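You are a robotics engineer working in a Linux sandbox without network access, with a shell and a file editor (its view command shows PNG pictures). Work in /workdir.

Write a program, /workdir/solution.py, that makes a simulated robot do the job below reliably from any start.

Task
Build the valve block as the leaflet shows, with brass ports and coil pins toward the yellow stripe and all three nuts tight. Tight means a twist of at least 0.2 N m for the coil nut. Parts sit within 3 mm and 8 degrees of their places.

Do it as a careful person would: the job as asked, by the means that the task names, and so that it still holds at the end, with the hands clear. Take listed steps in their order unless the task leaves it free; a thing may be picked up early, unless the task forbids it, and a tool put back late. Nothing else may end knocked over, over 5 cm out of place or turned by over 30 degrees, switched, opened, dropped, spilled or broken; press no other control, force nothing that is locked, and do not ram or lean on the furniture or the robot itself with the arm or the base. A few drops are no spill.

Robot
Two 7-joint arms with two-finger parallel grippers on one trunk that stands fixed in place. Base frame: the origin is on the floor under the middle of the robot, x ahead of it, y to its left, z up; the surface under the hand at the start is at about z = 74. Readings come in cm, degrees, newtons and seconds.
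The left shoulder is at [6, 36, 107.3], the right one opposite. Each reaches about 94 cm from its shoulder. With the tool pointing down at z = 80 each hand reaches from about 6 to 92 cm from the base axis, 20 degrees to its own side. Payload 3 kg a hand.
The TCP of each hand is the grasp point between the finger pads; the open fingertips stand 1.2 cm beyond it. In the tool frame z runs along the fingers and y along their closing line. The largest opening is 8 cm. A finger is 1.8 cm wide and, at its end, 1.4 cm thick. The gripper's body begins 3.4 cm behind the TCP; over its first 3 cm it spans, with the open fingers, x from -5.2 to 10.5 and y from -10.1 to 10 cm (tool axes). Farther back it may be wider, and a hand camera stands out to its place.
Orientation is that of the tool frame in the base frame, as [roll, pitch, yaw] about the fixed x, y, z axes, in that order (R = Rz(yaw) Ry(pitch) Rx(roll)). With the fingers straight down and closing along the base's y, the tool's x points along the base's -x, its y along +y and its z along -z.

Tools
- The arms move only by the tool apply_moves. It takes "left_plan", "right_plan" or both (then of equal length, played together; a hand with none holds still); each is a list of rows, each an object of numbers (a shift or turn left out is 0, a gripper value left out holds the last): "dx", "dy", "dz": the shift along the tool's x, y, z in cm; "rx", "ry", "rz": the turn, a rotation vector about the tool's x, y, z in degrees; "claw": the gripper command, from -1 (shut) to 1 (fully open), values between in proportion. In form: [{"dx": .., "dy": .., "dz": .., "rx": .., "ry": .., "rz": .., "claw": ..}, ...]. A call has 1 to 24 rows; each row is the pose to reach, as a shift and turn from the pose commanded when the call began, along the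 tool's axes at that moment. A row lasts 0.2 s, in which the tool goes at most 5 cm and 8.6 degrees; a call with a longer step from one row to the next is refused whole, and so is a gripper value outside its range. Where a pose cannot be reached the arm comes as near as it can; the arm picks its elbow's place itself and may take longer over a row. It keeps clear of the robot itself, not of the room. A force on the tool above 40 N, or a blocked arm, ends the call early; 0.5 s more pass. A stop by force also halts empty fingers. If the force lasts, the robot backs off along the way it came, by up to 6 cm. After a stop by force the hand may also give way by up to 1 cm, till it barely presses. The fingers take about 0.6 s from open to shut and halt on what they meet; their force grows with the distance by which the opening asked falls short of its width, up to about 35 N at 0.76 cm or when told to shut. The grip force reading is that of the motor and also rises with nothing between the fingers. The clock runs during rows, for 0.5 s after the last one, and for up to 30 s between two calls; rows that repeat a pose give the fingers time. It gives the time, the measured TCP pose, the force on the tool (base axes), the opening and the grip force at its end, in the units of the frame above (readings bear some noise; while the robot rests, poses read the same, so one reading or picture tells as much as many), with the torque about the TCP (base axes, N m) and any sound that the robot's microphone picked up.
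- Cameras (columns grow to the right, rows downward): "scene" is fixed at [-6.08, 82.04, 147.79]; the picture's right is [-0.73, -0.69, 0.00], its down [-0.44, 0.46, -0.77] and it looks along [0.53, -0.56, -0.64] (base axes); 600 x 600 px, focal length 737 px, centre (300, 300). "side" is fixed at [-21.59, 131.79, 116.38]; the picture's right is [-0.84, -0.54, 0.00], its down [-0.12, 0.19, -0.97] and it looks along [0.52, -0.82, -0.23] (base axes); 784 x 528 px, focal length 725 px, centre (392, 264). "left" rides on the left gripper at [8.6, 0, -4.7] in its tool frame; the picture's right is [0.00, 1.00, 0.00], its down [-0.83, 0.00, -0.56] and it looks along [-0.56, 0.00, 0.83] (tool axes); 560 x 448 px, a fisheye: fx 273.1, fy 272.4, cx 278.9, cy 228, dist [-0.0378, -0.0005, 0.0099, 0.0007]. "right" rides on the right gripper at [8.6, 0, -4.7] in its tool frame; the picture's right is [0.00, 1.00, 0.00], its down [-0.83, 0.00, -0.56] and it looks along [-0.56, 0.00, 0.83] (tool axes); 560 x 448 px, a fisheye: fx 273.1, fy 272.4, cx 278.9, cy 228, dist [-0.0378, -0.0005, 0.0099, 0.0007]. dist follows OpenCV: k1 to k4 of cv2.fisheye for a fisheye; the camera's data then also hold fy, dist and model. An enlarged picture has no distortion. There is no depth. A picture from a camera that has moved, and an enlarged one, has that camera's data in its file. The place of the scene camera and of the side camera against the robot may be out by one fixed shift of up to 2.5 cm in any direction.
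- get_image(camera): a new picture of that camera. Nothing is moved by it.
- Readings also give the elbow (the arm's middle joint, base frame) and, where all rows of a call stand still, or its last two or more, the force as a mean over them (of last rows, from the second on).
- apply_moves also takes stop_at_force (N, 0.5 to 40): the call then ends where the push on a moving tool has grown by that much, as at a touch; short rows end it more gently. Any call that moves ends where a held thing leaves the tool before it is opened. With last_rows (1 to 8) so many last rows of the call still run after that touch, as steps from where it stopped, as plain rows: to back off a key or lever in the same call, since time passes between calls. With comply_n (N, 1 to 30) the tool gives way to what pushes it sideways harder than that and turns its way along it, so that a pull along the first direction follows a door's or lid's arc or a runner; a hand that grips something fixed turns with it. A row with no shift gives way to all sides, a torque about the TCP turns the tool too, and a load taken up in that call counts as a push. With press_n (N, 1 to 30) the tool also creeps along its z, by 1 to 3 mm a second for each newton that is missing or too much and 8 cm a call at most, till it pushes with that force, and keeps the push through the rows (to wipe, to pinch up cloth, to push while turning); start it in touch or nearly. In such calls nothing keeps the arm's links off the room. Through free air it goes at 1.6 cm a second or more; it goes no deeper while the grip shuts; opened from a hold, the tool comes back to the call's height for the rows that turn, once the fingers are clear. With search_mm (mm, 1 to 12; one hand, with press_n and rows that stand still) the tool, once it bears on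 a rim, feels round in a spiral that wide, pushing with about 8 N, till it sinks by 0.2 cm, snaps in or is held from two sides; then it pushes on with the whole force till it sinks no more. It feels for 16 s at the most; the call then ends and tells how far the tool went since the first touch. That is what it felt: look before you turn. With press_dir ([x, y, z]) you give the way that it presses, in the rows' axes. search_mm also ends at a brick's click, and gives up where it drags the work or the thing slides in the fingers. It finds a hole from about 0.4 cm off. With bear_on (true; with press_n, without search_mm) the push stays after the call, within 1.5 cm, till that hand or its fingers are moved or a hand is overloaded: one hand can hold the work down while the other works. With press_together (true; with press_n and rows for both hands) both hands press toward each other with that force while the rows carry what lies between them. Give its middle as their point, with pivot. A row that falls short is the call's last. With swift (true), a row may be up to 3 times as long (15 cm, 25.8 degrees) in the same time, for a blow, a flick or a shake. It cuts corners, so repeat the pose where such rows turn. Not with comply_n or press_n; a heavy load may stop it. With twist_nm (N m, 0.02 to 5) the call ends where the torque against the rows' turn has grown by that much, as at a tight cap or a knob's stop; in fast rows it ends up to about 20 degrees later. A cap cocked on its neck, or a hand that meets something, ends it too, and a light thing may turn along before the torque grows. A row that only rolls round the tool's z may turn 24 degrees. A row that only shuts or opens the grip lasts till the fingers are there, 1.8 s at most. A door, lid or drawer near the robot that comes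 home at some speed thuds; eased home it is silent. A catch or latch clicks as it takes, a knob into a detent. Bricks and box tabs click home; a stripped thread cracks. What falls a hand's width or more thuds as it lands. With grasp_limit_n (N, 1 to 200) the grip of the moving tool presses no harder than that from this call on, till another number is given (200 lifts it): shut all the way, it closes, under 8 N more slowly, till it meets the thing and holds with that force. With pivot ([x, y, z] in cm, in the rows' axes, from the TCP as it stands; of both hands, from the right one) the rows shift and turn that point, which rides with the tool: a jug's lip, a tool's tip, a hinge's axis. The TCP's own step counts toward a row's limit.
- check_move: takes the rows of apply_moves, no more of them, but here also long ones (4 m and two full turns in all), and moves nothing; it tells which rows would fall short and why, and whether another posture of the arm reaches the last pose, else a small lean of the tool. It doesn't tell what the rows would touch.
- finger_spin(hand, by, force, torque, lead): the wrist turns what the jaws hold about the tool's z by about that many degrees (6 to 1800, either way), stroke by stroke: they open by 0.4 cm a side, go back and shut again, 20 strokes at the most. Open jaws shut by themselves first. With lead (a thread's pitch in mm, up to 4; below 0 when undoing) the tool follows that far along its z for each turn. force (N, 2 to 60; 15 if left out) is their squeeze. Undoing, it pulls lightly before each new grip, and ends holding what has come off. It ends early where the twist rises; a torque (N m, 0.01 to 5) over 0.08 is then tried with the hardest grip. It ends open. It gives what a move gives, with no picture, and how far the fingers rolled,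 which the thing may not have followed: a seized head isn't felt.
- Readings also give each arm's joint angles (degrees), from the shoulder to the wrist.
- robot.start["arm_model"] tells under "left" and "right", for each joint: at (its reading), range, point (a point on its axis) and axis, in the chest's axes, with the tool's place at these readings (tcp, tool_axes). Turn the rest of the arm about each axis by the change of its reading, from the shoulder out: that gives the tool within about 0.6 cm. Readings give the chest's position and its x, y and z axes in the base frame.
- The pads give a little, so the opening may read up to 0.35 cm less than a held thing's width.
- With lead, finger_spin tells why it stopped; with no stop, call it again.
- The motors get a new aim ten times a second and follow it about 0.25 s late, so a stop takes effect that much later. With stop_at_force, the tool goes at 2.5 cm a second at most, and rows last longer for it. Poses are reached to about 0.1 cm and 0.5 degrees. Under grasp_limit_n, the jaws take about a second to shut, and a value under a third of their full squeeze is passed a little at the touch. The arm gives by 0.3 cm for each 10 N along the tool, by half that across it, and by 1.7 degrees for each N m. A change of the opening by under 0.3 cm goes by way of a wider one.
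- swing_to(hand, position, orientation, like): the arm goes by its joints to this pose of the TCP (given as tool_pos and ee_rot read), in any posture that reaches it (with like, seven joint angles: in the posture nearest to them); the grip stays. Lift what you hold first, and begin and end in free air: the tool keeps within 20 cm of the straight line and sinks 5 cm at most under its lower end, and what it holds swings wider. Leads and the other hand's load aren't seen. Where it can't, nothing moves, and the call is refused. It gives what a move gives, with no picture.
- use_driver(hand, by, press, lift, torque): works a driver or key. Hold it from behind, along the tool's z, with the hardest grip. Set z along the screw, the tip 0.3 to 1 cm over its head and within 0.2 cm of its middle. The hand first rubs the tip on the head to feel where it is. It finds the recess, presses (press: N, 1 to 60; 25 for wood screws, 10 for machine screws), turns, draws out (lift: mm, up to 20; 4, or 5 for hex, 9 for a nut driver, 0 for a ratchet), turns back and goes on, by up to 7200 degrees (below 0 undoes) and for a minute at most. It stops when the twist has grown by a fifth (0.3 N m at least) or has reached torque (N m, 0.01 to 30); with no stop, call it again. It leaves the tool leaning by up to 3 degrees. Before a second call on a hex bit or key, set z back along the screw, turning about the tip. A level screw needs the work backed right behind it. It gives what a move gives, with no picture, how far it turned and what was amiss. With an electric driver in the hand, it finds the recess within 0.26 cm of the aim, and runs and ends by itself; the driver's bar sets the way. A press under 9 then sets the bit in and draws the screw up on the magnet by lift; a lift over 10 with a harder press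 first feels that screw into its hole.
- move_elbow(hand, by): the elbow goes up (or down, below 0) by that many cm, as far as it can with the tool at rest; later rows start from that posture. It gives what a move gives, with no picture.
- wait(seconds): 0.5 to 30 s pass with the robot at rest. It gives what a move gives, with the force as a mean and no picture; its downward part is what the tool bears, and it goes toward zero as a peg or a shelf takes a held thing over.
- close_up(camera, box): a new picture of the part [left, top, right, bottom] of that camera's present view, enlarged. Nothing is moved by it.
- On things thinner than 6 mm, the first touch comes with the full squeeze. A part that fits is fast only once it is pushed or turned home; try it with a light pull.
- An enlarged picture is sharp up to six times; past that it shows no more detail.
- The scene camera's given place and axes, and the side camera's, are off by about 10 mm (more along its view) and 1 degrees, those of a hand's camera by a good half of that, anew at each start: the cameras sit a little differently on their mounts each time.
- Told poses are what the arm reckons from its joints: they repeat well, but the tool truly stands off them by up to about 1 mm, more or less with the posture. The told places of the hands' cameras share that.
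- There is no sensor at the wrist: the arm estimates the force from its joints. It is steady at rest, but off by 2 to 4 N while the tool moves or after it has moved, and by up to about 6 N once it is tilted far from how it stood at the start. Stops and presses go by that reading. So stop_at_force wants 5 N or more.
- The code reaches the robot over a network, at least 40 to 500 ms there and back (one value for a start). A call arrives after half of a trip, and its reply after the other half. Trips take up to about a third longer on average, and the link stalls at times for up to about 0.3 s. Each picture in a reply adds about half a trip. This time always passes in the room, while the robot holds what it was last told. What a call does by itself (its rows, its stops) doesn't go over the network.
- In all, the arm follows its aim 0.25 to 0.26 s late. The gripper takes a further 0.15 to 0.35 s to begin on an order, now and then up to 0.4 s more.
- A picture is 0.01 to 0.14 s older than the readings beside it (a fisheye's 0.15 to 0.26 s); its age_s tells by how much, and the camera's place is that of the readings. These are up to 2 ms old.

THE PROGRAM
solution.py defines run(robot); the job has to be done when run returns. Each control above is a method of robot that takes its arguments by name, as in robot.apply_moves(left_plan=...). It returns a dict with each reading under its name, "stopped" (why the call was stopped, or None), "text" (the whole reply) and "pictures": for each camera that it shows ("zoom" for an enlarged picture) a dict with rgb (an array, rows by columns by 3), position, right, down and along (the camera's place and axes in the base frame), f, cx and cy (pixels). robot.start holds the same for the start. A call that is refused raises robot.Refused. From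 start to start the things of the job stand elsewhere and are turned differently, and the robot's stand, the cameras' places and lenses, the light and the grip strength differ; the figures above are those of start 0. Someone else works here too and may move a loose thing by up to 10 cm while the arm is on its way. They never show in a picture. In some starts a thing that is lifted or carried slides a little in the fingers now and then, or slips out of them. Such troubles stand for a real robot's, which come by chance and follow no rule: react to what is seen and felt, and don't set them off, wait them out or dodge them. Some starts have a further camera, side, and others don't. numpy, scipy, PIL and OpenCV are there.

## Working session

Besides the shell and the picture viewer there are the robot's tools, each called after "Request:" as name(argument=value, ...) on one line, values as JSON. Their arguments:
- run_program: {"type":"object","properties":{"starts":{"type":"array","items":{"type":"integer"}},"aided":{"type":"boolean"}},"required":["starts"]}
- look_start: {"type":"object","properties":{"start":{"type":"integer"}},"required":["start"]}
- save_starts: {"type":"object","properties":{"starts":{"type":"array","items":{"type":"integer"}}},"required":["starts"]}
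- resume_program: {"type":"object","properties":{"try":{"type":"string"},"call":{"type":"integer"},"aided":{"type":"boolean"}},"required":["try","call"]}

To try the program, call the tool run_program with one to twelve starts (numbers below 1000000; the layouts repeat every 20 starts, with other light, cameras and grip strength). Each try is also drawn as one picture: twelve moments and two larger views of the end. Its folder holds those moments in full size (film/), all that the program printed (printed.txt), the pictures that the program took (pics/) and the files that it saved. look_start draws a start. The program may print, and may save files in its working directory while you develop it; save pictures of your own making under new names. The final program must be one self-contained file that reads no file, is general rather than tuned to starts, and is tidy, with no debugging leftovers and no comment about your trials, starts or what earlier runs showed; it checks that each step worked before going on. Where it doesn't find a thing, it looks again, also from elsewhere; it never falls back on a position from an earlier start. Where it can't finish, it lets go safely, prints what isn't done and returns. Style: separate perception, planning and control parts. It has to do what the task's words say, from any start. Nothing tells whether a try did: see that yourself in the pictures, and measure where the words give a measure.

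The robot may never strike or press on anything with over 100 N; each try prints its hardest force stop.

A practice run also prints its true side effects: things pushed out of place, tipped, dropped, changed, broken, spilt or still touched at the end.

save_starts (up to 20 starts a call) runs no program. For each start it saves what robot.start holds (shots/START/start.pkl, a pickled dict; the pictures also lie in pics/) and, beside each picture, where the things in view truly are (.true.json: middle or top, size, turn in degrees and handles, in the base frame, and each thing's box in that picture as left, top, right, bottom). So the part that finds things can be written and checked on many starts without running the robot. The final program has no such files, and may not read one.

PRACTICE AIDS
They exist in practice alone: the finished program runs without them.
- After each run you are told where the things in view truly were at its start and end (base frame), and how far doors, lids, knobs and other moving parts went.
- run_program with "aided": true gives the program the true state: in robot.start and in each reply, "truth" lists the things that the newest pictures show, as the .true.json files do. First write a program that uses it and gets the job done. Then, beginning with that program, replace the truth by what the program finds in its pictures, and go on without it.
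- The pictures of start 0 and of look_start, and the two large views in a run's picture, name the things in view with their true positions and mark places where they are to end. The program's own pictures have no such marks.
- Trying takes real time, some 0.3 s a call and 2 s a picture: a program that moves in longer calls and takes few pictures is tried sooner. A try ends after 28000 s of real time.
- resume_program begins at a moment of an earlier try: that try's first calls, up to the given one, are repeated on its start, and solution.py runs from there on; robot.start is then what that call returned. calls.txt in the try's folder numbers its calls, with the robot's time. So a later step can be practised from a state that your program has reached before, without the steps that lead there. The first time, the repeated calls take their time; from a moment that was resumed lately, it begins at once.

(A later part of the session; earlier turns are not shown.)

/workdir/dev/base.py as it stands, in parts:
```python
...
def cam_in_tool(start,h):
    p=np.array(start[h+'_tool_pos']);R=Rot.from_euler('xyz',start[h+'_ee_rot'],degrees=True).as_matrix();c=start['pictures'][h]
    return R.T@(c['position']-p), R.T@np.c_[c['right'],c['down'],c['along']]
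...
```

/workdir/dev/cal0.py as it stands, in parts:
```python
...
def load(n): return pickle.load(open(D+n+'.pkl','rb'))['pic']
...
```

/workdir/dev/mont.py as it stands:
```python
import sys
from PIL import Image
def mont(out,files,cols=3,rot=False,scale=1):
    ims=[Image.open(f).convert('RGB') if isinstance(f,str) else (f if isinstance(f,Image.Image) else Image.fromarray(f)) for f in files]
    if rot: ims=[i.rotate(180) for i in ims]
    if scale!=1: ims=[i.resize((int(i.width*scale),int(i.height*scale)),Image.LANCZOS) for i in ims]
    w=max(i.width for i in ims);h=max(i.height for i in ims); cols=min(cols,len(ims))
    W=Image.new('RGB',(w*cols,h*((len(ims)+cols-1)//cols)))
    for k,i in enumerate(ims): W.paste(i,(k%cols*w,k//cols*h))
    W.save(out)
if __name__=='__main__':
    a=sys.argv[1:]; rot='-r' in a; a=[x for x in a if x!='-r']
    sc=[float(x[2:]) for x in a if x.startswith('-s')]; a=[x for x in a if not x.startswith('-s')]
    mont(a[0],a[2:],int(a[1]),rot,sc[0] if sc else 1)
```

Request:
run_program(starts=[21,22,26,29,32,33,35,37], aided=true)

```text
start 21: the program ran to its end; ended at 88 s after 38 calls; force stops 0; side effects: none; picture: runs/015_start21/film.png
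truly, at the start (base frame, cm): valve manifold middle [42.2, 18.6, 78.5], turned -39.0 degrees; seal plate middle [48.3, 45.2, 75.6], turned -111.0 degrees; valve body middle [55.5, 37.2, 75.2], turned -174.0 degrees; solenoid coil middle [38.2, -15.1, 75.4], turned 124.0 degrees; seal plate middle [46.0, 39.4, 75.6], turned -111.0 degrees; valve body middle [51.8, 55.2, 75.2], turned 27.0 degrees; solenoid coil middle [28.3, -5.5, 75.4], turned 178.0 degrees; seal plate middle [43.8, 33.6, 75.6], turned -111.0 degrees; valve body middle [58.7, 19.6, 75.2], turned 82.0 degrees; solenoid coil middle [63.9, -26.1, 75.4], turned -126.0 degrees; coil nut middle [59.7, 12.0, 74.7], turned 73.0 degrees; coil nut middle [44.0, 6.4, 74.7], turned -151.0 degrees; coil nut middle [38.7, 5.1, 74.7], turned 12.0 degrees; leaflet middle [78.7, 22.4, 87.3], turned -90.0 degrees; seal rest middle [46.0, 39.4, 74.7], turned -111.0 degrees
truly, at the end (base frame, cm): valve manifold middle [42.2, 18.6, 78.5], turned -39.0 degrees; seal plate middle [48.3, 45.2, 75.6], turned -111.0 degrees; valve body middle [55.5, 37.2, 75.2], turned -174.0 degrees; solenoid coil middle [38.2, -15.1, 75.4], turned 124.0 degrees; seal plate middle [46.0, 39.4, 75.6], turned -111.0 degrees; valve body middle [51.8, 55.2, 75.2], turned 27.0 degrees; solenoid coil middle [28.3, -5.5, 75.4], turned 178.0 degrees; seal plate middle [43.8, 33.6, 75.6], turned -111.0 degrees; valve body middle [58.7, 19.6, 75.2], turned 82.0 degrees; solenoid coil middle [63.9, -26.1, 75.4], turned -126.0 degrees; coil nut middle [59.7, 12.0, 74.7], turned 73.0 degrees; coil nut middle [44.0, 6.4, 74.7], turned -151.0 degrees; coil nut middle [38.7, 5.1, 74.7], turned 12.0 degrees; seal rest middle [46.0, 39.4, 74.7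], turned -111.0 degrees; blue plug middle [34.0, 69.5, 74.7], turned -90.0 degrees; blue air hose middle [46.0, 72.5, 74.3]
16 max q err 4.0 elbow -37.0

start 22: the program ran to its end; ended at 64 s after 38 calls; force stops 0; side effects: none; picture: runs/015_start22/film.png
truly, at the start (base frame, cm): valve manifold middle [60.4, 23.8, 78.5], turned 12.0 degrees; seal plate middle [51.0, 47.7, 75.6], turned -112.0 degrees; valve body middle [47.6, 58.4, 75.2], turned 103.0 degrees; solenoid coil middle [83.4, -1.6, 75.4], turned 177.0 degrees; seal plate middle [48.7, 41.9, 75.6], turned -112.0 degrees; valve body middle [39.2, 39.6, 75.2], turned 174.0 degrees; solenoid coil middle [74.3, -1.5, 75.4], turned 82.0 degrees; seal plate middle [46.3, 36.2, 75.6], turned -112.0 degrees; valve body middle [62.8, 36.4, 75.2], turned 106.0 degrees; solenoid coil middle [47.1, -25.0, 75.4], turned -43.0 degrees; coil nut middle [51.6, 1.9, 74.7], turned 68.0 degrees; coil nut middle [39.7, -5.3, 74.7], turned -178.0 degrees; coil nut middle [43.7, 0.1, 74.7], turned 137.0 degrees; seal rest middle [48.7, 41.9, 74.7], turned -112.0 degrees; leaflet middle [86.7, 26.9, 87.3], turned -91.0 degrees
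truly, at the end (base frame, cm): valve manifold middle [60.4, 23.8, 78.5], turned 12.0 degrees; seal plate middle [51.0, 47.7, 75.6], turned -112.0 degrees; valve body middle [47.6, 58.4, 75.2], turned 103.0 degrees; solenoid coil middle [83.4, -1.6, 75.4], turned 177.0 degrees; seal plate middle [48.7, 41.9, 75.6], turned -112.0 degrees; valve body middle [39.2, 39.6, 75.2], turned 174.0 degrees; solenoid coil middle [74.3, -1.5, 75.4], turned 82.0 degrees; seal plate middle [46.3, 36.2, 75.6], turned -112.0 degrees; valve body middle [62.8, 36.4, 75.2], turned 106.0 degrees; solenoid coil middle [47.1, -25.0, 75.4], turned -43.0 degrees; coil nut middle [51.6, 1.9, 74.7], turned 68.0 degrees; coil nut middle [39.7, -5.3, 74.7], turned -178.0 degrees; coil nut middle [43.7, 0.1, 74.7], turned 137.0 degrees; seal rest middle [48.7, 41.9, 74.7], turned -112.0 degrees; blue plug middle [44.0, 69.5, 74.7], turned -90.0 degrees; blue plug middle [44.0, 75.5, 74.7], turned -90.0 degrees
STOP right stopped in row 11 (right hand): the arm was blocked (forearm on something outside); the commanded pose is now the measured one [ 41.2 -24.6 -24.5 143.4  -5.9  71.   23.1]
16 max q err 10.0 elbow -43.0

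start 26: the program ran to its end; ended at 72 s after 41 calls; force stops 0; side effects: none; picture: runs/015_start26/film.png
truly, at the start (base frame, cm): valve manifold middle [53.0, 9.4, 78.5], turned -90.0 degrees; seal plate middle [48.4, 44.2, 75.6], turned -112.0 degrees; valve body middle [52.6, 24.8, 75.2], turned 125.0 degrees; solenoid coil middle [60.1, 17.6, 75.4], turned 96.0 degrees; seal plate middle [46.1, 38.4, 75.6], turned -112.0 degrees; valve body middle [62.4, 31.1, 75.2], turned 58.0 degrees; solenoid coil middle [44.8, -18.5, 75.4], turned -112.0 degrees; seal plate middle [43.8, 32.7, 75.6], turned -112.0 degrees; valve body middle [38.1, 23.3, 75.2], turned 120.0 degrees; solenoid coil middle [55.8, -5.0, 75.4], turned -113.0 degrees; coil nut middle [42.3, -4.0, 74.7], turned -73.0 degrees; coil nut middle [44.6, 14.4, 74.7], turned 164.0 degrees; coil nut middle [40.6, 8.3, 74.7], turned -163.0 degrees; seal rest middle [46.1, 38.4, 74.7], turned -112.0 degrees; leaflet middle [81.7, 11.5, 87.3], turned -81.0 degrees
truly, at the end (base frame, cm): valve manifold middle [53.0, 9.4, 78.5], turned -90.0 degrees; seal plate middle [48.4, 44.2, 75.6], turned -112.0 degrees; valve body middle [52.6, 24.8, 75.2], turned 125.0 degrees; solenoid coil middle [60.1, 17.6, 75.4], turned 96.0 degrees; seal plate middle [46.1, 38.4, 75.6], turned -112.0 degrees; valve body middle [62.4, 31.1, 75.2], turned 58.0 degrees; solenoid coil middle [44.8, -18.5, 75.4], turned -112.0 degrees; seal plate middle [43.8, 32.7, 75.6], turned -112.0 degrees; valve body middle [38.1, 23.3, 75.2], turned 120.0 degrees; solenoid coil middle [55.8, -5.0, 75.4], turned -113.0 degrees; coil nut middle [42.3, -4.0, 74.7], turned -73.0 degrees; coil nut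 middle [44.6, 14.4, 74.7], turned 164.0 degrees; coil nut middle [40.6, 8.3, 74.7], turned -163.0 degrees; seal rest middle [46.1, 38.4, 74.7], turned -112.0 degrees; blue plug middle [39.1, 64.5, 74.7], turned -90.0 degrees; blue plug middle [39.1, 70.5, 74.7], turned -90.0 degrees
17 max q err 3.0 elbow -37.0

start 29: the program ran to its end; ended at 81 s after 42 calls; force stops 0; side effects: none; picture: runs/015_start29/film.png
truly, at the start (base frame, cm): valve manifold middle [49.0, -6.6, 78.5], turned -99.0 degrees; seal plate middle [31.5, 28.1, 75.6], turned -95.0 degrees; valve body middle [58.7, 15.4, 75.2], turned 22.0 degrees; solenoid coil middle [34.8, -10.5, 75.4], turned 21.0 degrees; seal plate middle [30.9, 21.9, 75.6], turned -95.0 degrees; valve body middle [49.0, 9.6, 75.2], turned -27.0 degrees; solenoid coil middle [38.2, -30.5, 75.4], turned -67.0 degrees; seal plate middle [30.4, 15.8, 75.6], turned -95.0 degrees; valve body middle [45.9, 23.8, 75.2], turned 81.0 degrees; solenoid coil middle [61.9, -35.7, 75.4], turned 47.0 degrees; coil nut middle [37.3, -21.4, 74.7], turned 131.0 degrees; coil nut middle [57.9, -25.7, 74.7], turned 107.0 degrees; coil nut middle [41.7, -35.8, 74.7], turned 104.0 degrees; leaflet middle [78.8, -7.7, 87.3], turned -84.0 degrees
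truly, at the end (base frame, cm): valve manifold middle [49.0, -6.6, 78.5], turned -99.0 degrees; seal plate middle [31.5, 28.1, 75.6], turned -95.0 degrees; valve body middle [58.7, 15.4, 75.2], turned 22.0 degrees; solenoid coil middle [34.8, -10.5, 75.4], turned 21.0 degrees; seal plate middle [30.9, 21.9, 75.6], turned -95.0 degrees; valve body middle [49.0, 9.6, 75.2], turned -27.0 degrees; solenoid coil middle [38.2, -30.5, 75.4], turned -67.0 degrees; seal plate middle [30.4, 15.8, 75.6], turned -95.0 degrees; valve body middle [45.9, 23.8, 75.2], turned 81.0 degrees; solenoid coil middle [61.9, -35.7, 75.4], turned 47.0 degrees; coil nut middle [37.3, -21.4, 74.7], turned 131.0 degrees; coil nut middle [57.9, -25.7, 74.7], turned 107.0 degrees; coil nut middle [41.7, -35.8, 74.7], turned 104.0 degrees; blue plug middle [34.0, 59.5, 74.7], turned -90.0 degrees; blue air hose middle [46.0, 62.5, 74.3]; blue plug middle [34.0, 65.5, 74.7], turned -90.0 degrees
16 max q err 3.0 elbow -35.0

start 32: the program ran to its end; ended at 89 s after 40 calls; force stops 0; side effects: none; picture: runs/015_start32/film.png
truly, at the start (base frame, cm): valve manifold middle [53.7, 0.3, 78.5], turned 26.0 degrees; seal plate middle [47.0, 37.1, 75.6], turned -56.0 degrees; valve body middle [40.3, 19.2, 75.2], turned 90.0 degrees; solenoid coil middle [44.6, -29.9, 75.4], turned 82.0 degrees; seal plate middle [50.4, 31.9, 75.6], turned -56.0 degrees; valve body middle [51.1, 15.6, 75.2], turned 165.0 degrees; solenoid coil middle [63.1, -16.6, 75.4], turned 170.0 degrees; seal plate middle [53.9, 26.8, 75.6], turned -56.0 degrees; valve body middle [33.5, 35.2, 75.2], turned 121.0 degrees; solenoid coil middle [56.7, -11.1, 75.4], turned 171.0 degrees; coil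 nut middle [36.8, -7.6, 74.7], turned 57.0 degrees; coil nut middle [47.1, -15.9, 74.7], turned -110.0 degrees; coil nut middle [34.3, -37.3, 74.7], turned -120.0 degrees; seal rest middle [50.4, 31.9, 74.7], turned -56.0 degrees
truly, at the end (base frame, cm): valve manifold middle [53.7, 0.3, 78.5], turned 26.0 degrees; seal plate middle [47.0, 37.1, 75.6], turned -56.0 degrees; valve body middle [40.3, 19.2, 75.2], turned 90.0 degrees; solenoid coil middle [44.6, -29.9, 75.4], turned 82.0 degrees; seal plate middle [50.4, 31.9, 75.6], turned -56.0 degrees; valve body middle [51.1, 15.6, 75.2], turned 165.0 degrees; solenoid coil middle [63.1, -16.6, 75.4], turned 170.0 degrees; seal plate middle [53.9, 26.8, 75.6], turned -56.0 degrees; valve body middle [33.5, 35.2, 75.2], turned 121.0 degrees; solenoid coil middle [56.7, -11.1, 75.4], turned 171.0 degrees; coil nut middle [36.8, -7.6, 74.7], turned 57.0 degrees; coil nut middle [47.1, -15.9, 74.7], turned -110.0 degrees; coil nut middle [34.3, -37.3, 74.7], turned -120.0 degrees; blue plug middle [39.0, 59.5, 74.7], turned -90.0 degrees; blue plug middle [39.0, 65.5, 74.7], turned -90.0 degrees; blue air hose middle [51.0, 62.5, 74.3]
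17 max q err 9.0 elbow -36.0

start 33: the program ran to its end; ended at 80 s after 42 calls; force stops 0; side effects: none; picture: runs/015_start33/film.png
truly, at the start (base frame, cm): valve manifold middle [62.0, 8.5, 78.5], turned 93.0 degrees; seal plate middle [53.5, 47.7, 75.6], turned -85.0 degrees; valve body middle [69.2, 24.5, 75.2], turned -59.0 degrees; solenoid coil middle [77.8, 2.5, 75.4], turned -111.0 degrees; seal plate middle [54.1, 41.6, 75.6], turned -85.0 degrees; valve body middle [77.8, 35.8, 75.2], turned -109.0 degrees; solenoid coil middle [56.2, -21.6, 75.4], turned -16.0 degrees; seal plate middle [54.7, 35.4, 75.6], turned -85.0 degrees; valve body middle [79.3, 12.9, 75.2], turned 85.0 degrees; solenoid coil middle [50.1, 6.5, 75.4], turned -2.0 degrees; coil nut middle [68.5, 33.0, 74.7], turned -145.0 degrees; coil nut middle [78.8, -15.3, 74.7], turned 18.0 degrees; coil nut middle [71.3, -1.9, 74.7], turned 171.0 degrees; seal rest middle [54.1, 41.6, 74.7], turned -85.0 degrees
truly, at the end (base frame, cm): valve manifold middle [62.0, 8.5, 78.5], turned 93.0 degrees; seal plate middle [53.5, 47.7, 75.6], turned -85.0 degrees; valve body middle [69.2, 24.5, 75.2], turned -59.0 degrees; solenoid coil middle [77.8, 2.5, 75.4], turned -111.0 degrees; seal plate middle [54.1, 41.6, 75.6], turned -85.0 degrees; valve body middle [77.8, 35.8, 75.2], turned -109.0 degrees; solenoid coil middle [56.2, -21.6, 75.4], turned -16.0 degrees; seal plate middle [54.7, 35.4, 75.6], turned -85.0 degrees; valve body middle [79.3, 12.9, 75.2], turned 85.0 degrees; solenoid coil middle [50.1, 6.5, 75.4], turned -2.0 degrees; coil nut middle [68.5, 33.0, 74.7], turned -145.0 degrees; coil nut middle [78.8, -15.3, 74.7], turned 18.0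 degrees; coil nut middle [71.3, -1.9, 74.7], turned 171.0 degrees; seal rest middle [54.1, 41.6, 74.7], turned -85.0 degrees; blue plug middle [54.1, 69.5, 74.7], turned -90.0 degrees
17 max q err 2.0 elbow -37.0

start 35: the program ran to its end; ended at 75 s after 40 calls; force stops 0; side effects: none; picture: runs/015_start35/film.png
truly, at the start (base frame, cm): valve manifold middle [50.2, 12.7, 78.5], turned 147.0 degrees; seal plate middle [37.7, 43.7, 75.6], turned -100.0 degrees; valve body middle [31.2, 56.9, 75.2], turned -28.0 degrees; solenoid coil middle [61.6, -24.3, 75.4], turned -171.0 degrees; seal plate middle [36.6, 37.6, 75.6], turned -100.0 degrees; valve body middle [52.2, 52.7, 75.2], turned 60.0 degrees; solenoid coil middle [36.6, -5.4, 75.4], turned 73.0 degrees; seal plate middle [35.5, 31.5, 75.6], turned -100.0 degrees; valve body middle [54.6, 42.2, 75.2], turned 88.0 degrees; solenoid coil middle [57.6, -14.7, 75.4], turned -48.0 degrees; coil nut middle [37.0, -13.3, 74.7], turned 53.0 degrees; coil nut middle [35.2, 13.4, 74.7], turned -170.0 degrees; coil nut middle [60.6, -3.3, 74.7], turned 89.0 degrees; leaflet middle [76.3, 14.0, 87.3], turned -85.0 degrees; seal rest middle [36.6, 37.6, 74.7], turned -100.0 degrees
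truly, at the end (base frame, cm): valve manifold middle [50.2, 12.7, 78.5], turned 147.0 degrees; seal plate middle [37.7, 43.7, 75.6], turned -100.0 degrees; valve body middle [31.2, 56.9, 75.2], turned -28.0 degrees; solenoid coil middle [55.0, -29.8, 75.4], turned -164.0 degrees; seal plate middle [36.6, 37.6, 75.6], turned -100.0 degrees; valve body middle [52.2, 52.7, 75.2], turned 60.0 degrees; solenoid coil middle [36.6, -5.4, 75.4], turned 73.0 degrees; seal plate middle [35.5, 31.5, 75.6], turned -100.0 degrees; valve body middle [54.6, 42.2, 75.2], turned 88.0 degrees; solenoid coil middle [57.6, -14.7, 75.4], turned -48.0 degrees; coil nut middle [37.0, -13.3, 74.7], turned 53.0 degrees; coil nut middle [35.2, 13.4, 74.7], turned -170.0 degrees; coil nut middle [60.6, -3.3, 74.7], turned 89.0 degrees; seal rest middle [36.6, 37.6, 74.7], turned -100.0 degrees; blue plug middle [34.1, 69.5, 74.7], turned -90.0 degrees; blue air hose middle [46.0, 72.5, 74.3]
16 max q err 1.0 elbow -39.0

start 37: the program ran to its end; ended at 69 s after 37 calls; force stops 0; side effects: none; picture: runs/015_start37/film.png
truly, at the start (base frame, cm): valve manifold middle [59.2, 16.1, 78.5], turned -91.0 degrees; seal plate middle [49.0, 49.0, 75.6], turned -86.0 degrees; valve body middle [82.1, 45.5, 75.2], turned -158.0 degrees; solenoid coil middle [46.7, -6.9, 75.4], turned -19.0 degrees; seal plate middle [49.4, 42.8, 75.6], turned -86.0 degrees; valve body middle [67.6, 24.3, 75.2], turned 13.0 degrees; solenoid coil middle [49.8, -15.3, 75.4], turned 5.0 degrees; seal plate middle [49.9, 36.6, 75.6], turned -86.0 degrees; valve body middle [71.1, 7.3, 75.2], turned -33.0 degrees; solenoid coil middle [50.4, 14.9, 75.4], turned 162.0 degrees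; coil nut middle [50.6, 24.7, 74.7], turned -86.0 degrees; coil nut middle [43.5, 14.4, 74.7], turned 140.0 degrees; coil nut middle [58.2, -5.4, 74.7], turned 81.0 degrees; seal rest middle [49.4, 42.8, 74.7], turned -86.0 degrees; leaflet middle [89.8, 15.8, 87.3], turned -84.0 degrees
truly, at the end (base frame, cm): valve manifold middle [59.2, 16.1, 78.5], turned -91.0 degrees; seal plate middle [49.0, 49.0, 75.6], turned -86.0 degrees; valve body middle [82.1, 45.5, 75.2], turned -158.0 degrees; solenoid coil middle [46.7, -6.9, 75.4], turned -19.0 degrees; seal plate middle [49.4, 42.8, 75.6], turned -86.0 degrees; valve body middle [67.6, 24.3, 75.2], turned 13.0 degrees; solenoid coil middle [49.8, -15.3, 75.4], turned 5.0 degrees; seal plate middle [49.9, 36.6, 75.6], turned -86.0 degrees; valve body middle [71.1, 7.3, 75.2], turned -33.0 degrees; solenoid coil middle [50.4, 14.9, 75.4], turned 162.0 degrees; coil nut middle [50.6, 24.7, 74.7], turned -86.0 degrees; coil nut middle [43.5, 14.4, 74.7], turned 140.0 degrees; coil nut middle [58.2, -5.4, 74.7], turned 81.0 degrees; seal rest middle [49.4, 42.8, 74.7], turned -86.0 degrees; blue plug middle [44.0, 69.5, 74.7], turned -90.0 degrees; blue plug middle [44.0, 75.5, 74.7], turned -90.0 degrees
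16 max q err 2.0 elbow -37.0
```

```bash
cd /workdir; cat > dev/data.py <<'EOF'
import pickle,glob,sys,numpy as np
sys.path.insert(0,'/workdir/dev')
from mont import mont
np.set_printoptions(precision=2,suppress=True,linewidth=200)
def sets():
    for f in sorted(glob.glob('/workdir/runs/01[45]_start*/data.pkl')): yield int(f.split('start')[1].split('/')[0]),pickle.load(open(f,'rb'))
EOF
python3 -c "
import sys; sys.path.insert(0,'dev')
from data import *
ims=[]
for s,d in sets():
    if s in (25,26,29,37): ims+=[x['pic']['rgb'] for x in d['D'] if x['tag']=='wide']
mont('view/a.png',ims,4,True,.88)"
```

```text
(no output)
```

View /workdir/view/a.png

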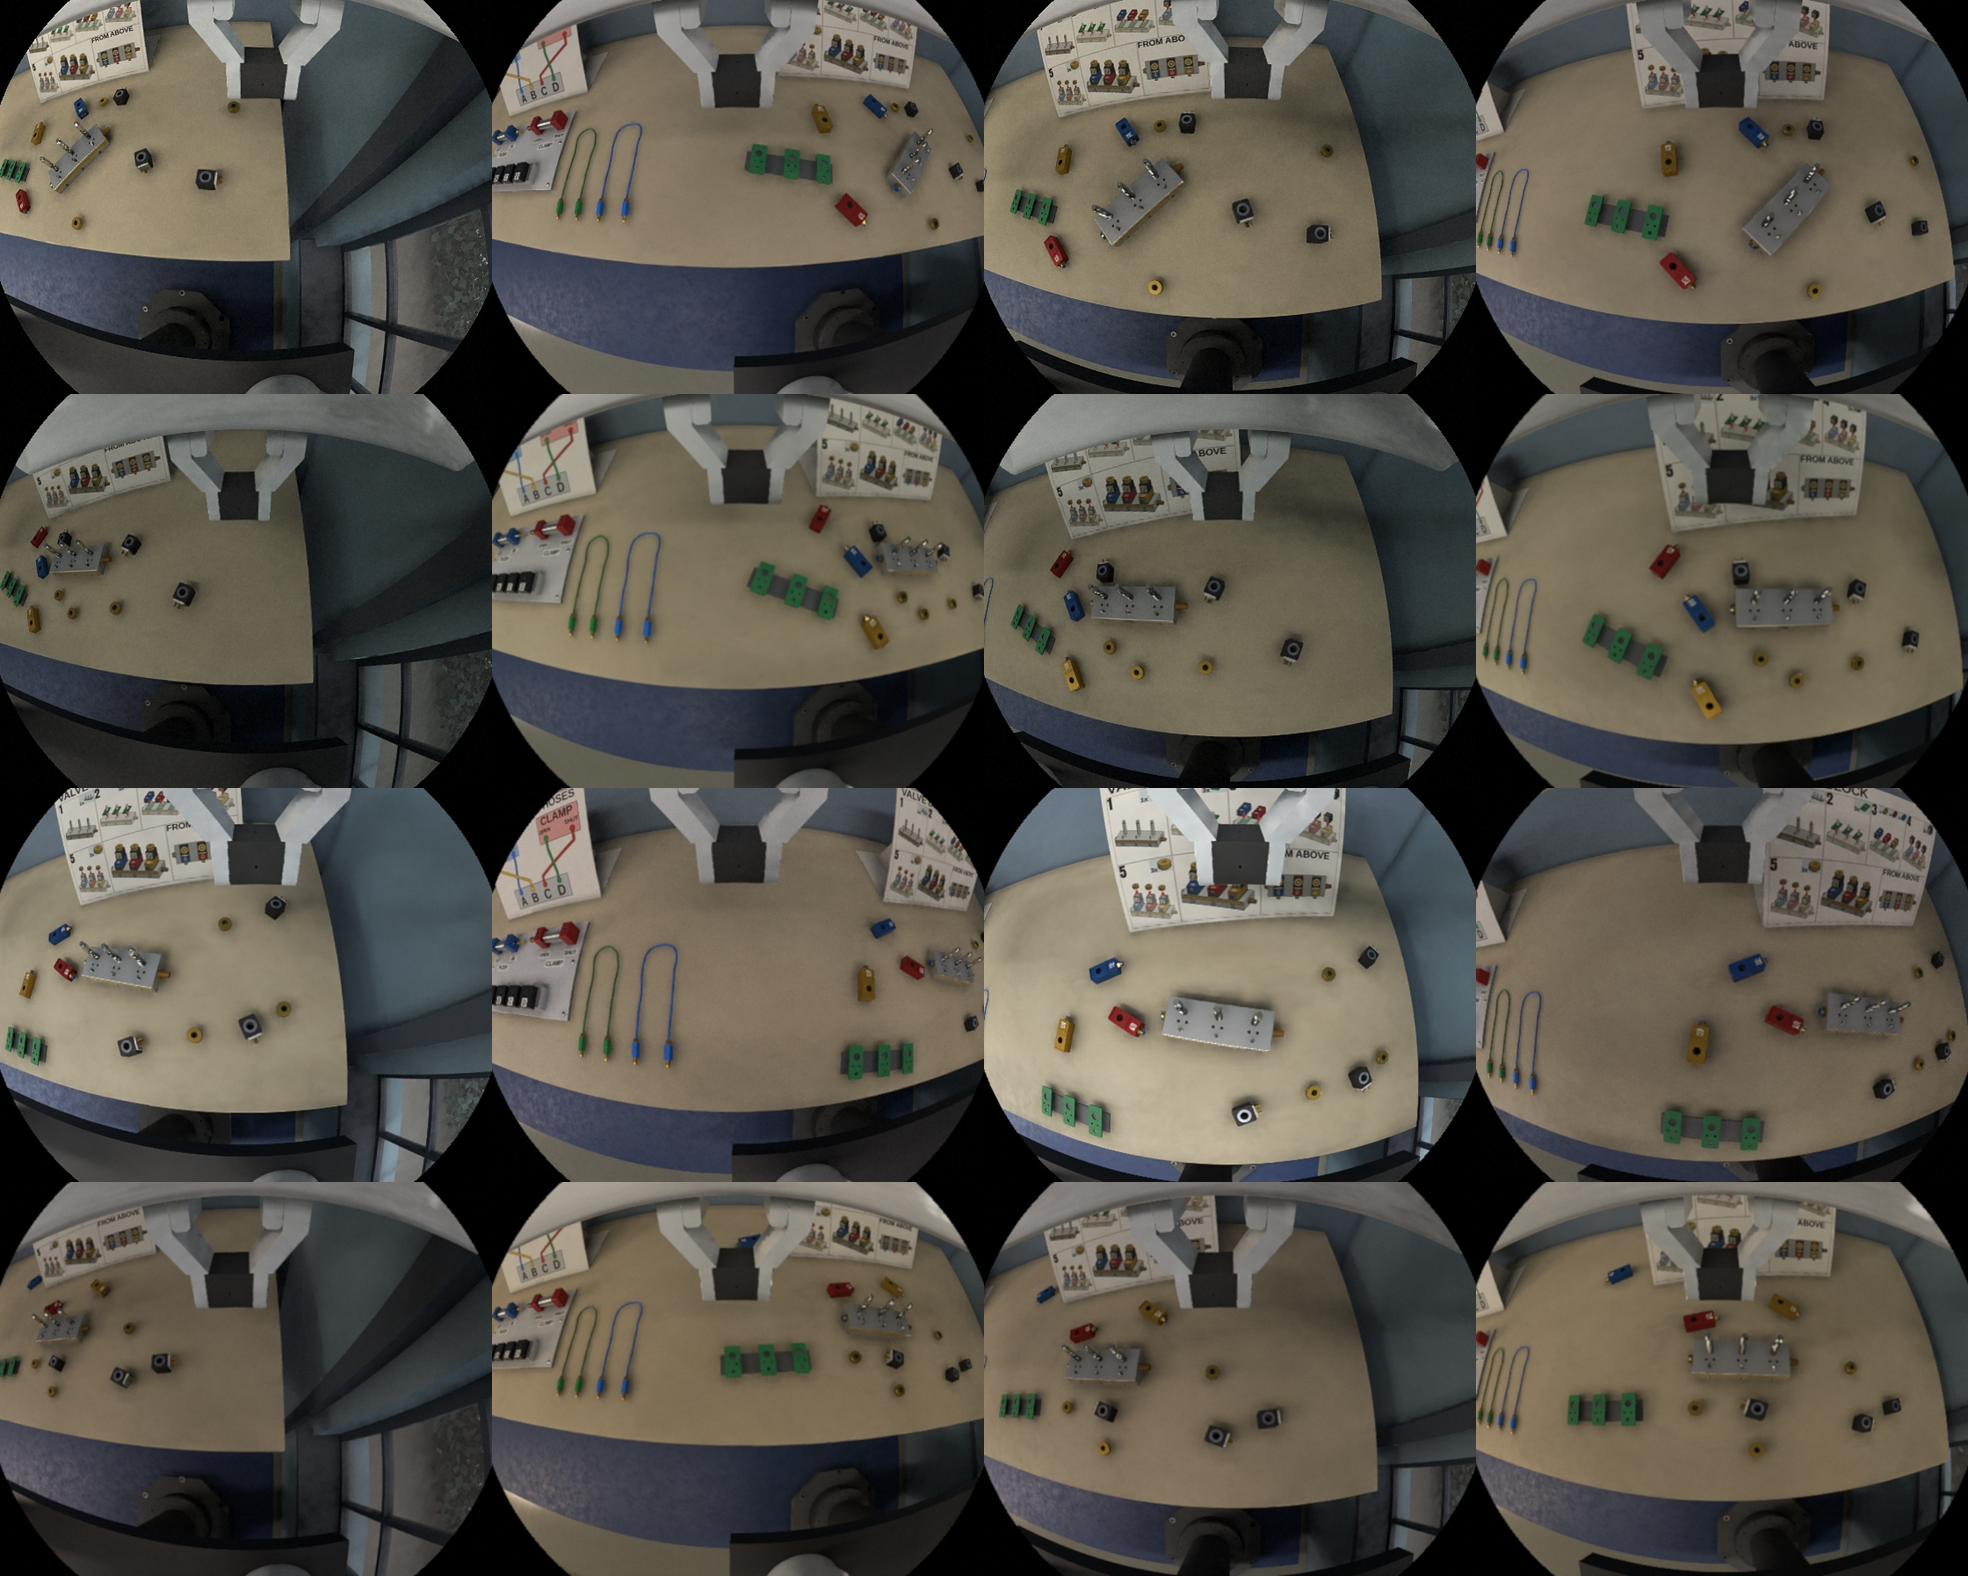

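```bash
cd /workdir; python3 -c "
import sys; sys.path.insert(0,'dev')
from data import *
from base import cam_in_tool,Rot
ims=[]
for s,d in sets():
    if s in (21,26,29,37,33): 
        z=[x for x in d['D'] if x['tag']!='wide']; c=[x for x in z if x['tag']=='cal']; o=[x for x in z if x['tag']!='cal']
        ims+=[x['pic']['rgb'] for x in (o+[c[0],c[-1],c[1],c[-2]])[:8]]
mont('view/a.png',ims,8,True,.44)
M=[]
for st in [pickle.load(open(f'shots/{i}/start.pkl','rb')) for i in range(20)]+[d['start'] for s,d in sets()]:
  for h in ('left','right'):
    p,R=cam_in_tool(st,h); M.append(np.r_[p,np.degrees(np.arctan2(R[0,2],R[2,2])),np.degrees(R[1,2]),np.degrees(R[1,1]),st['pictures'][h]['f']])
M=np.array(M); print(M.min(0),M.max(0),M.std(0),sep='\n')
"
```

```text
[  8.51  -0.05  -4.82 -34.36  -0.15  -0.17 273.1 ]
[  8.65   0.05  -4.63 -34.12   0.12   0.13 273.1 ]
[0.03 0.03 0.05 0.06 0.06 0.06 0.  ]
```

View /workdir/view/a.png

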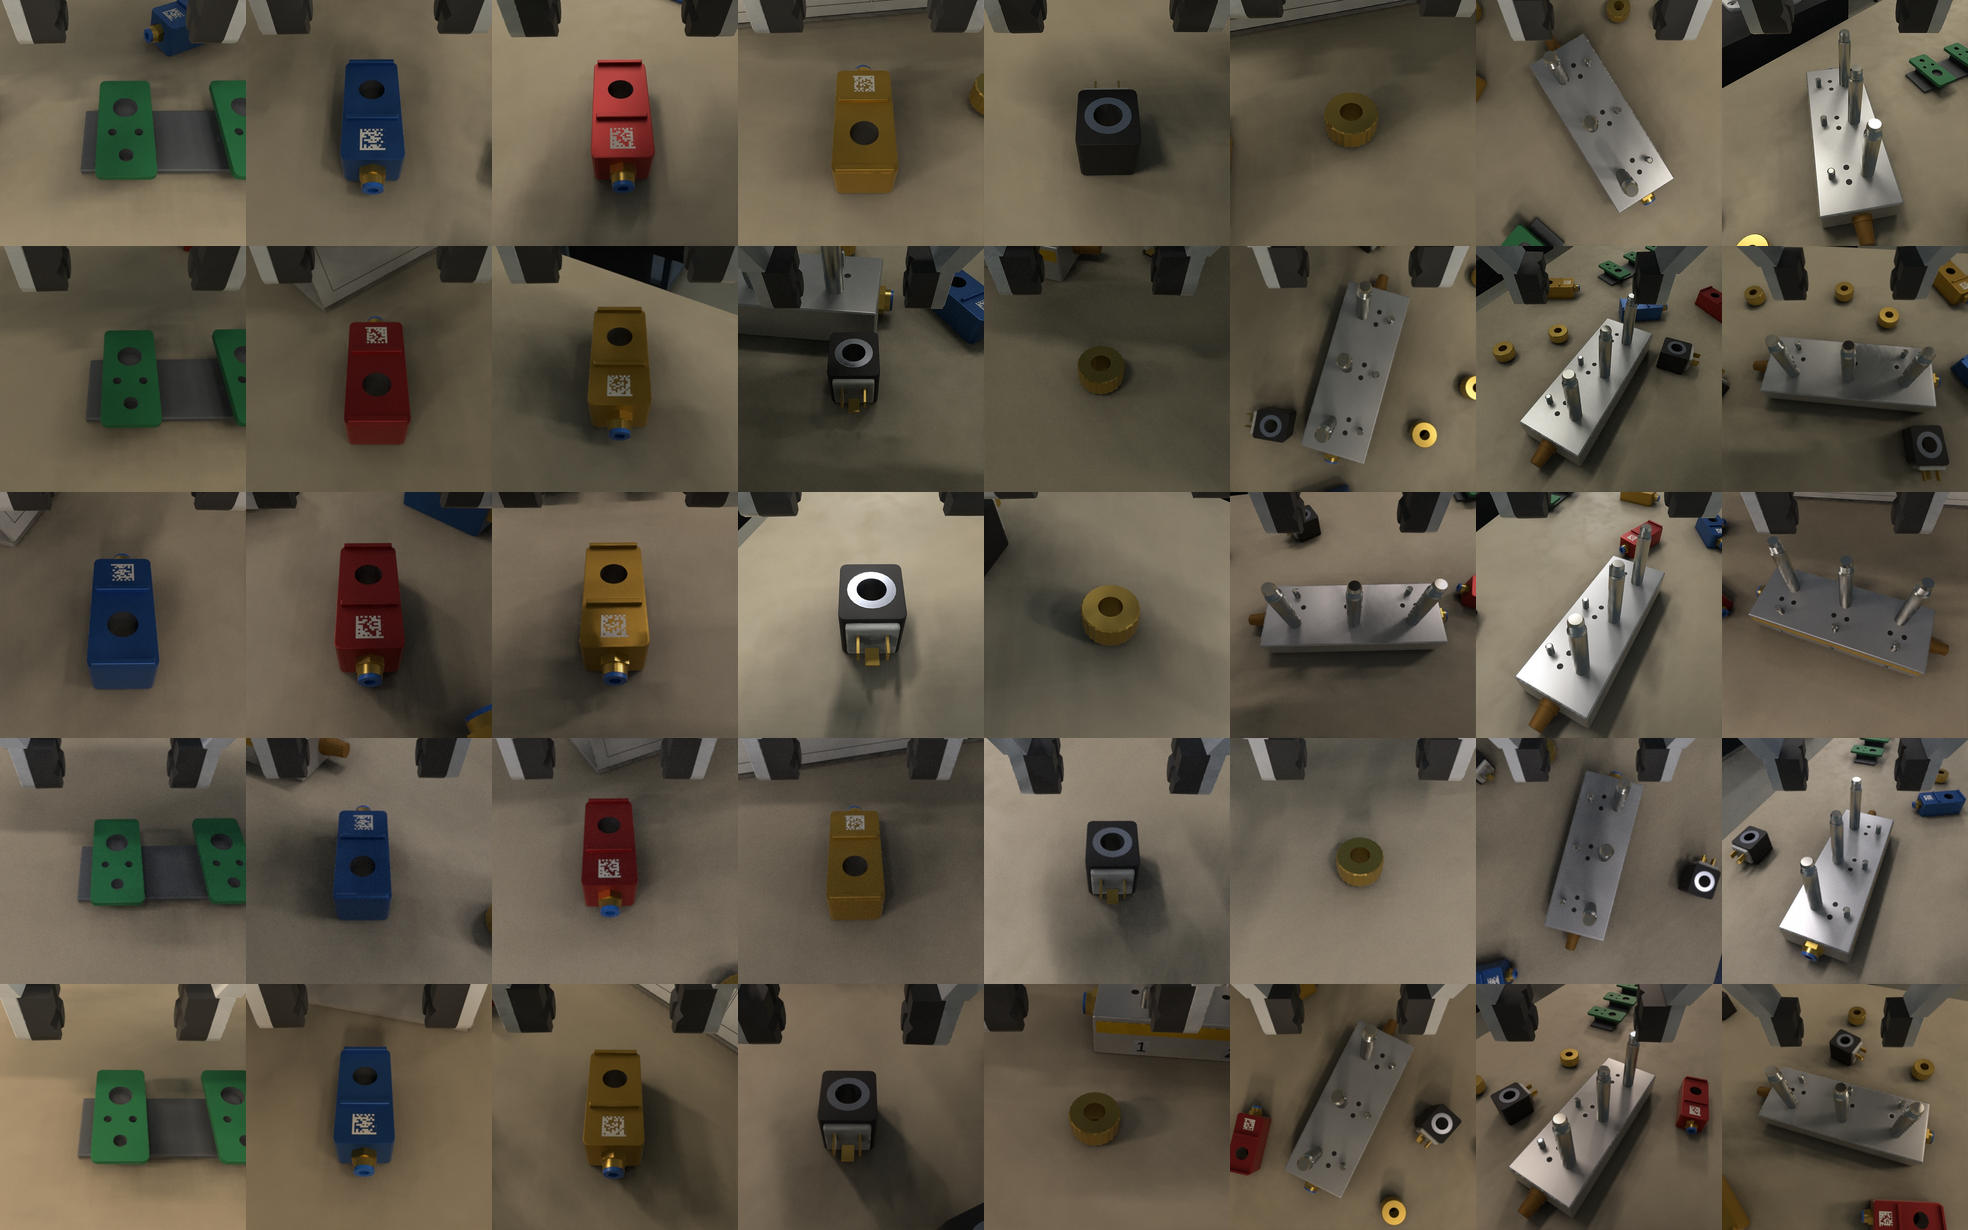

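```bash
cd /workdir; cat > dev/col.py <<'EOF'
from data import *
import cv2
def feat(rgb):
    c=np.log(cv2.GaussianBlur(rgb.astype('f4'),(0,0),1.5)+8); return np.stack([c[...,0]-c[...,1],c[...,2]-c[...,1],np.log(np.exp(c).mean(-1))],-1)
from collections import defaultdict
S=defaultdict(list)
for s,d in sets():
    for h in('left','right'):
        R=[]
        for x in d['D']:
            if x['side']!=h: continue
            f=feat(x['pic']['rgb']); ref=np.median((f[200:300,200:360] if x['tag']=='wide' else f).reshape(-1,3),0); R.append(ref)
            if x['tag']=='wide': continue
            g=(f-ref)[200:360,240:320].reshape(-1,3).astype('f4')
            _,lab,cen=cv2.kmeans(g*np.array([1,1,.3],'f4'),3,None,(3,20,1e-3),2,cv2.KMEANS_PP_CENTERS)
            n=np.bincount(lab.ravel())*(np.linalg.norm(cen,axis=1)>.1); S[x['tag']].append(cen[n.argmax()]/[1,1,.3])
        R=np.array(R); print(s,h,R[1],'zoom',R[2:].mean(0),R[2:].std(0))
for k,v in S.items():
    v=np.array(v)
    if k=='valve body':
        for n,m in(('blue',v[:,0]<-.2),('red',v[:,0]>.6),('yel',(v[:,0]>-.2)&(v[:,0]<.6))): print(n,m.sum(),v[m].min(0),v[m].mean(0),v[m].max(0))
    else: print(k,len(v),v.min(0),v.mean(0),v.max(0))
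EOF
python3 dev/col.py
```

```text
25 left [ 0.09 -0.18  4.63] zoom [ 0.09 -0.17  4.55] [0.   0.01 0.07]
25 right [ 0.08 -0.21  4.7 ] zoom [ 0.08 -0.2   4.54] [0.   0.01 0.07]
21 left [ 0.09 -0.21  4.76] zoom [ 0.09 -0.2   4.61] [0.01 0.01 0.05]
21 right [ 0.08 -0.21  4.85] zoom [ 0.08 -0.21  4.62] [0.01 0.01 0.13]
22 left [ 0.13 -0.26  4.59] zoom [ 0.15 -0.27  4.54] [0.01 0.01 0.1 ]
22 right [ 0.12 -0.24  5.01] zoom [ 0.14 -0.24  4.61] [0.01 0.01 0.06]
26 left [ 0.08 -0.21  4.56] zoom [ 0.08 -0.21  4.43] [0.01 0.01 0.07]
26 right [ 0.06 -0.2   4.56] zoom [ 0.05 -0.19  4.31] [0.01 0.01 0.11]
29 left [ 0.1  -0.17  4.61] zoom [ 0.1  -0.17  4.47] [0.01 0.01 0.05]
29 right [ 0.07 -0.17  4.99] zoom [ 0.06 -0.16  4.8 ] [0.01 0.01 0.11]
32 left [ 0.1  -0.18  4.69] zoom [ 0.1  -0.17  4.4 ] [0.01 0.01 0.04]
32 right [ 0.16 -0.23  4.73] zoom [ 0.17 -0.23  4.62] [0.01 0.01 0.07]
33 left [ 0.08 -0.13  4.81] zoom [ 0.08 -0.13  4.55] [0.01 0.01 0.07]
33 right [ 0.08 -0.13  4.93] zoom [ 0.07 -0.12  4.75] [0.   0.01 0.05]
35 left [ 0.08 -0.19  4.53] zoom [ 0.08 -0.19  4.48] [0.01 0.01 0.05]
35 right [ 0.1  -0.19  4.8 ] zoom [ 0.1  -0.19  4.65] [0.01 0.01 0.12]
37 left [ 0.12 -0.23  4.52] zoom [ 0.13 -0.24  4.55] [0.01 0.01 0.11]
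37 right [ 0.11 -0.2   4.56] zoom [ 0.12 -0.19  4.44] [0.01 0.01 0.04]
cal 65 [-0.13  0.11 -0.26] [-0.07  0.15  0.11] [-0.03  0.21  0.81]
seal plate 7 [-0.89 -0.27 -0.52] [-0.85 -0.26 -0.49] [-0.71 -0.22 -0.46]
blue 7 [-0.73  0.65 -0.72] [-0.66  0.68 -0.66] [-0.6   0.72 -0.59]
red 8 [ 0.89  0.11 -0.85] [ 1.03  0.15 -0.66] [ 1.1   0.18 -0.26]
yel 8 [ 0.14 -0.77 -0.51] [ 0.17 -0.71 -0.34] [ 0.19 -0.65 -0.03]
solenoid coil 9 [-0.09  0.06 -1.18] [-0.05  0.1  -0.86] [-0.02  0.18 -0.4 ]
coil nut 9 [ 0.   -0.52 -0.66] [ 0.04 -0.46 -0.52] [ 0.11 -0.42 -0.21]
```

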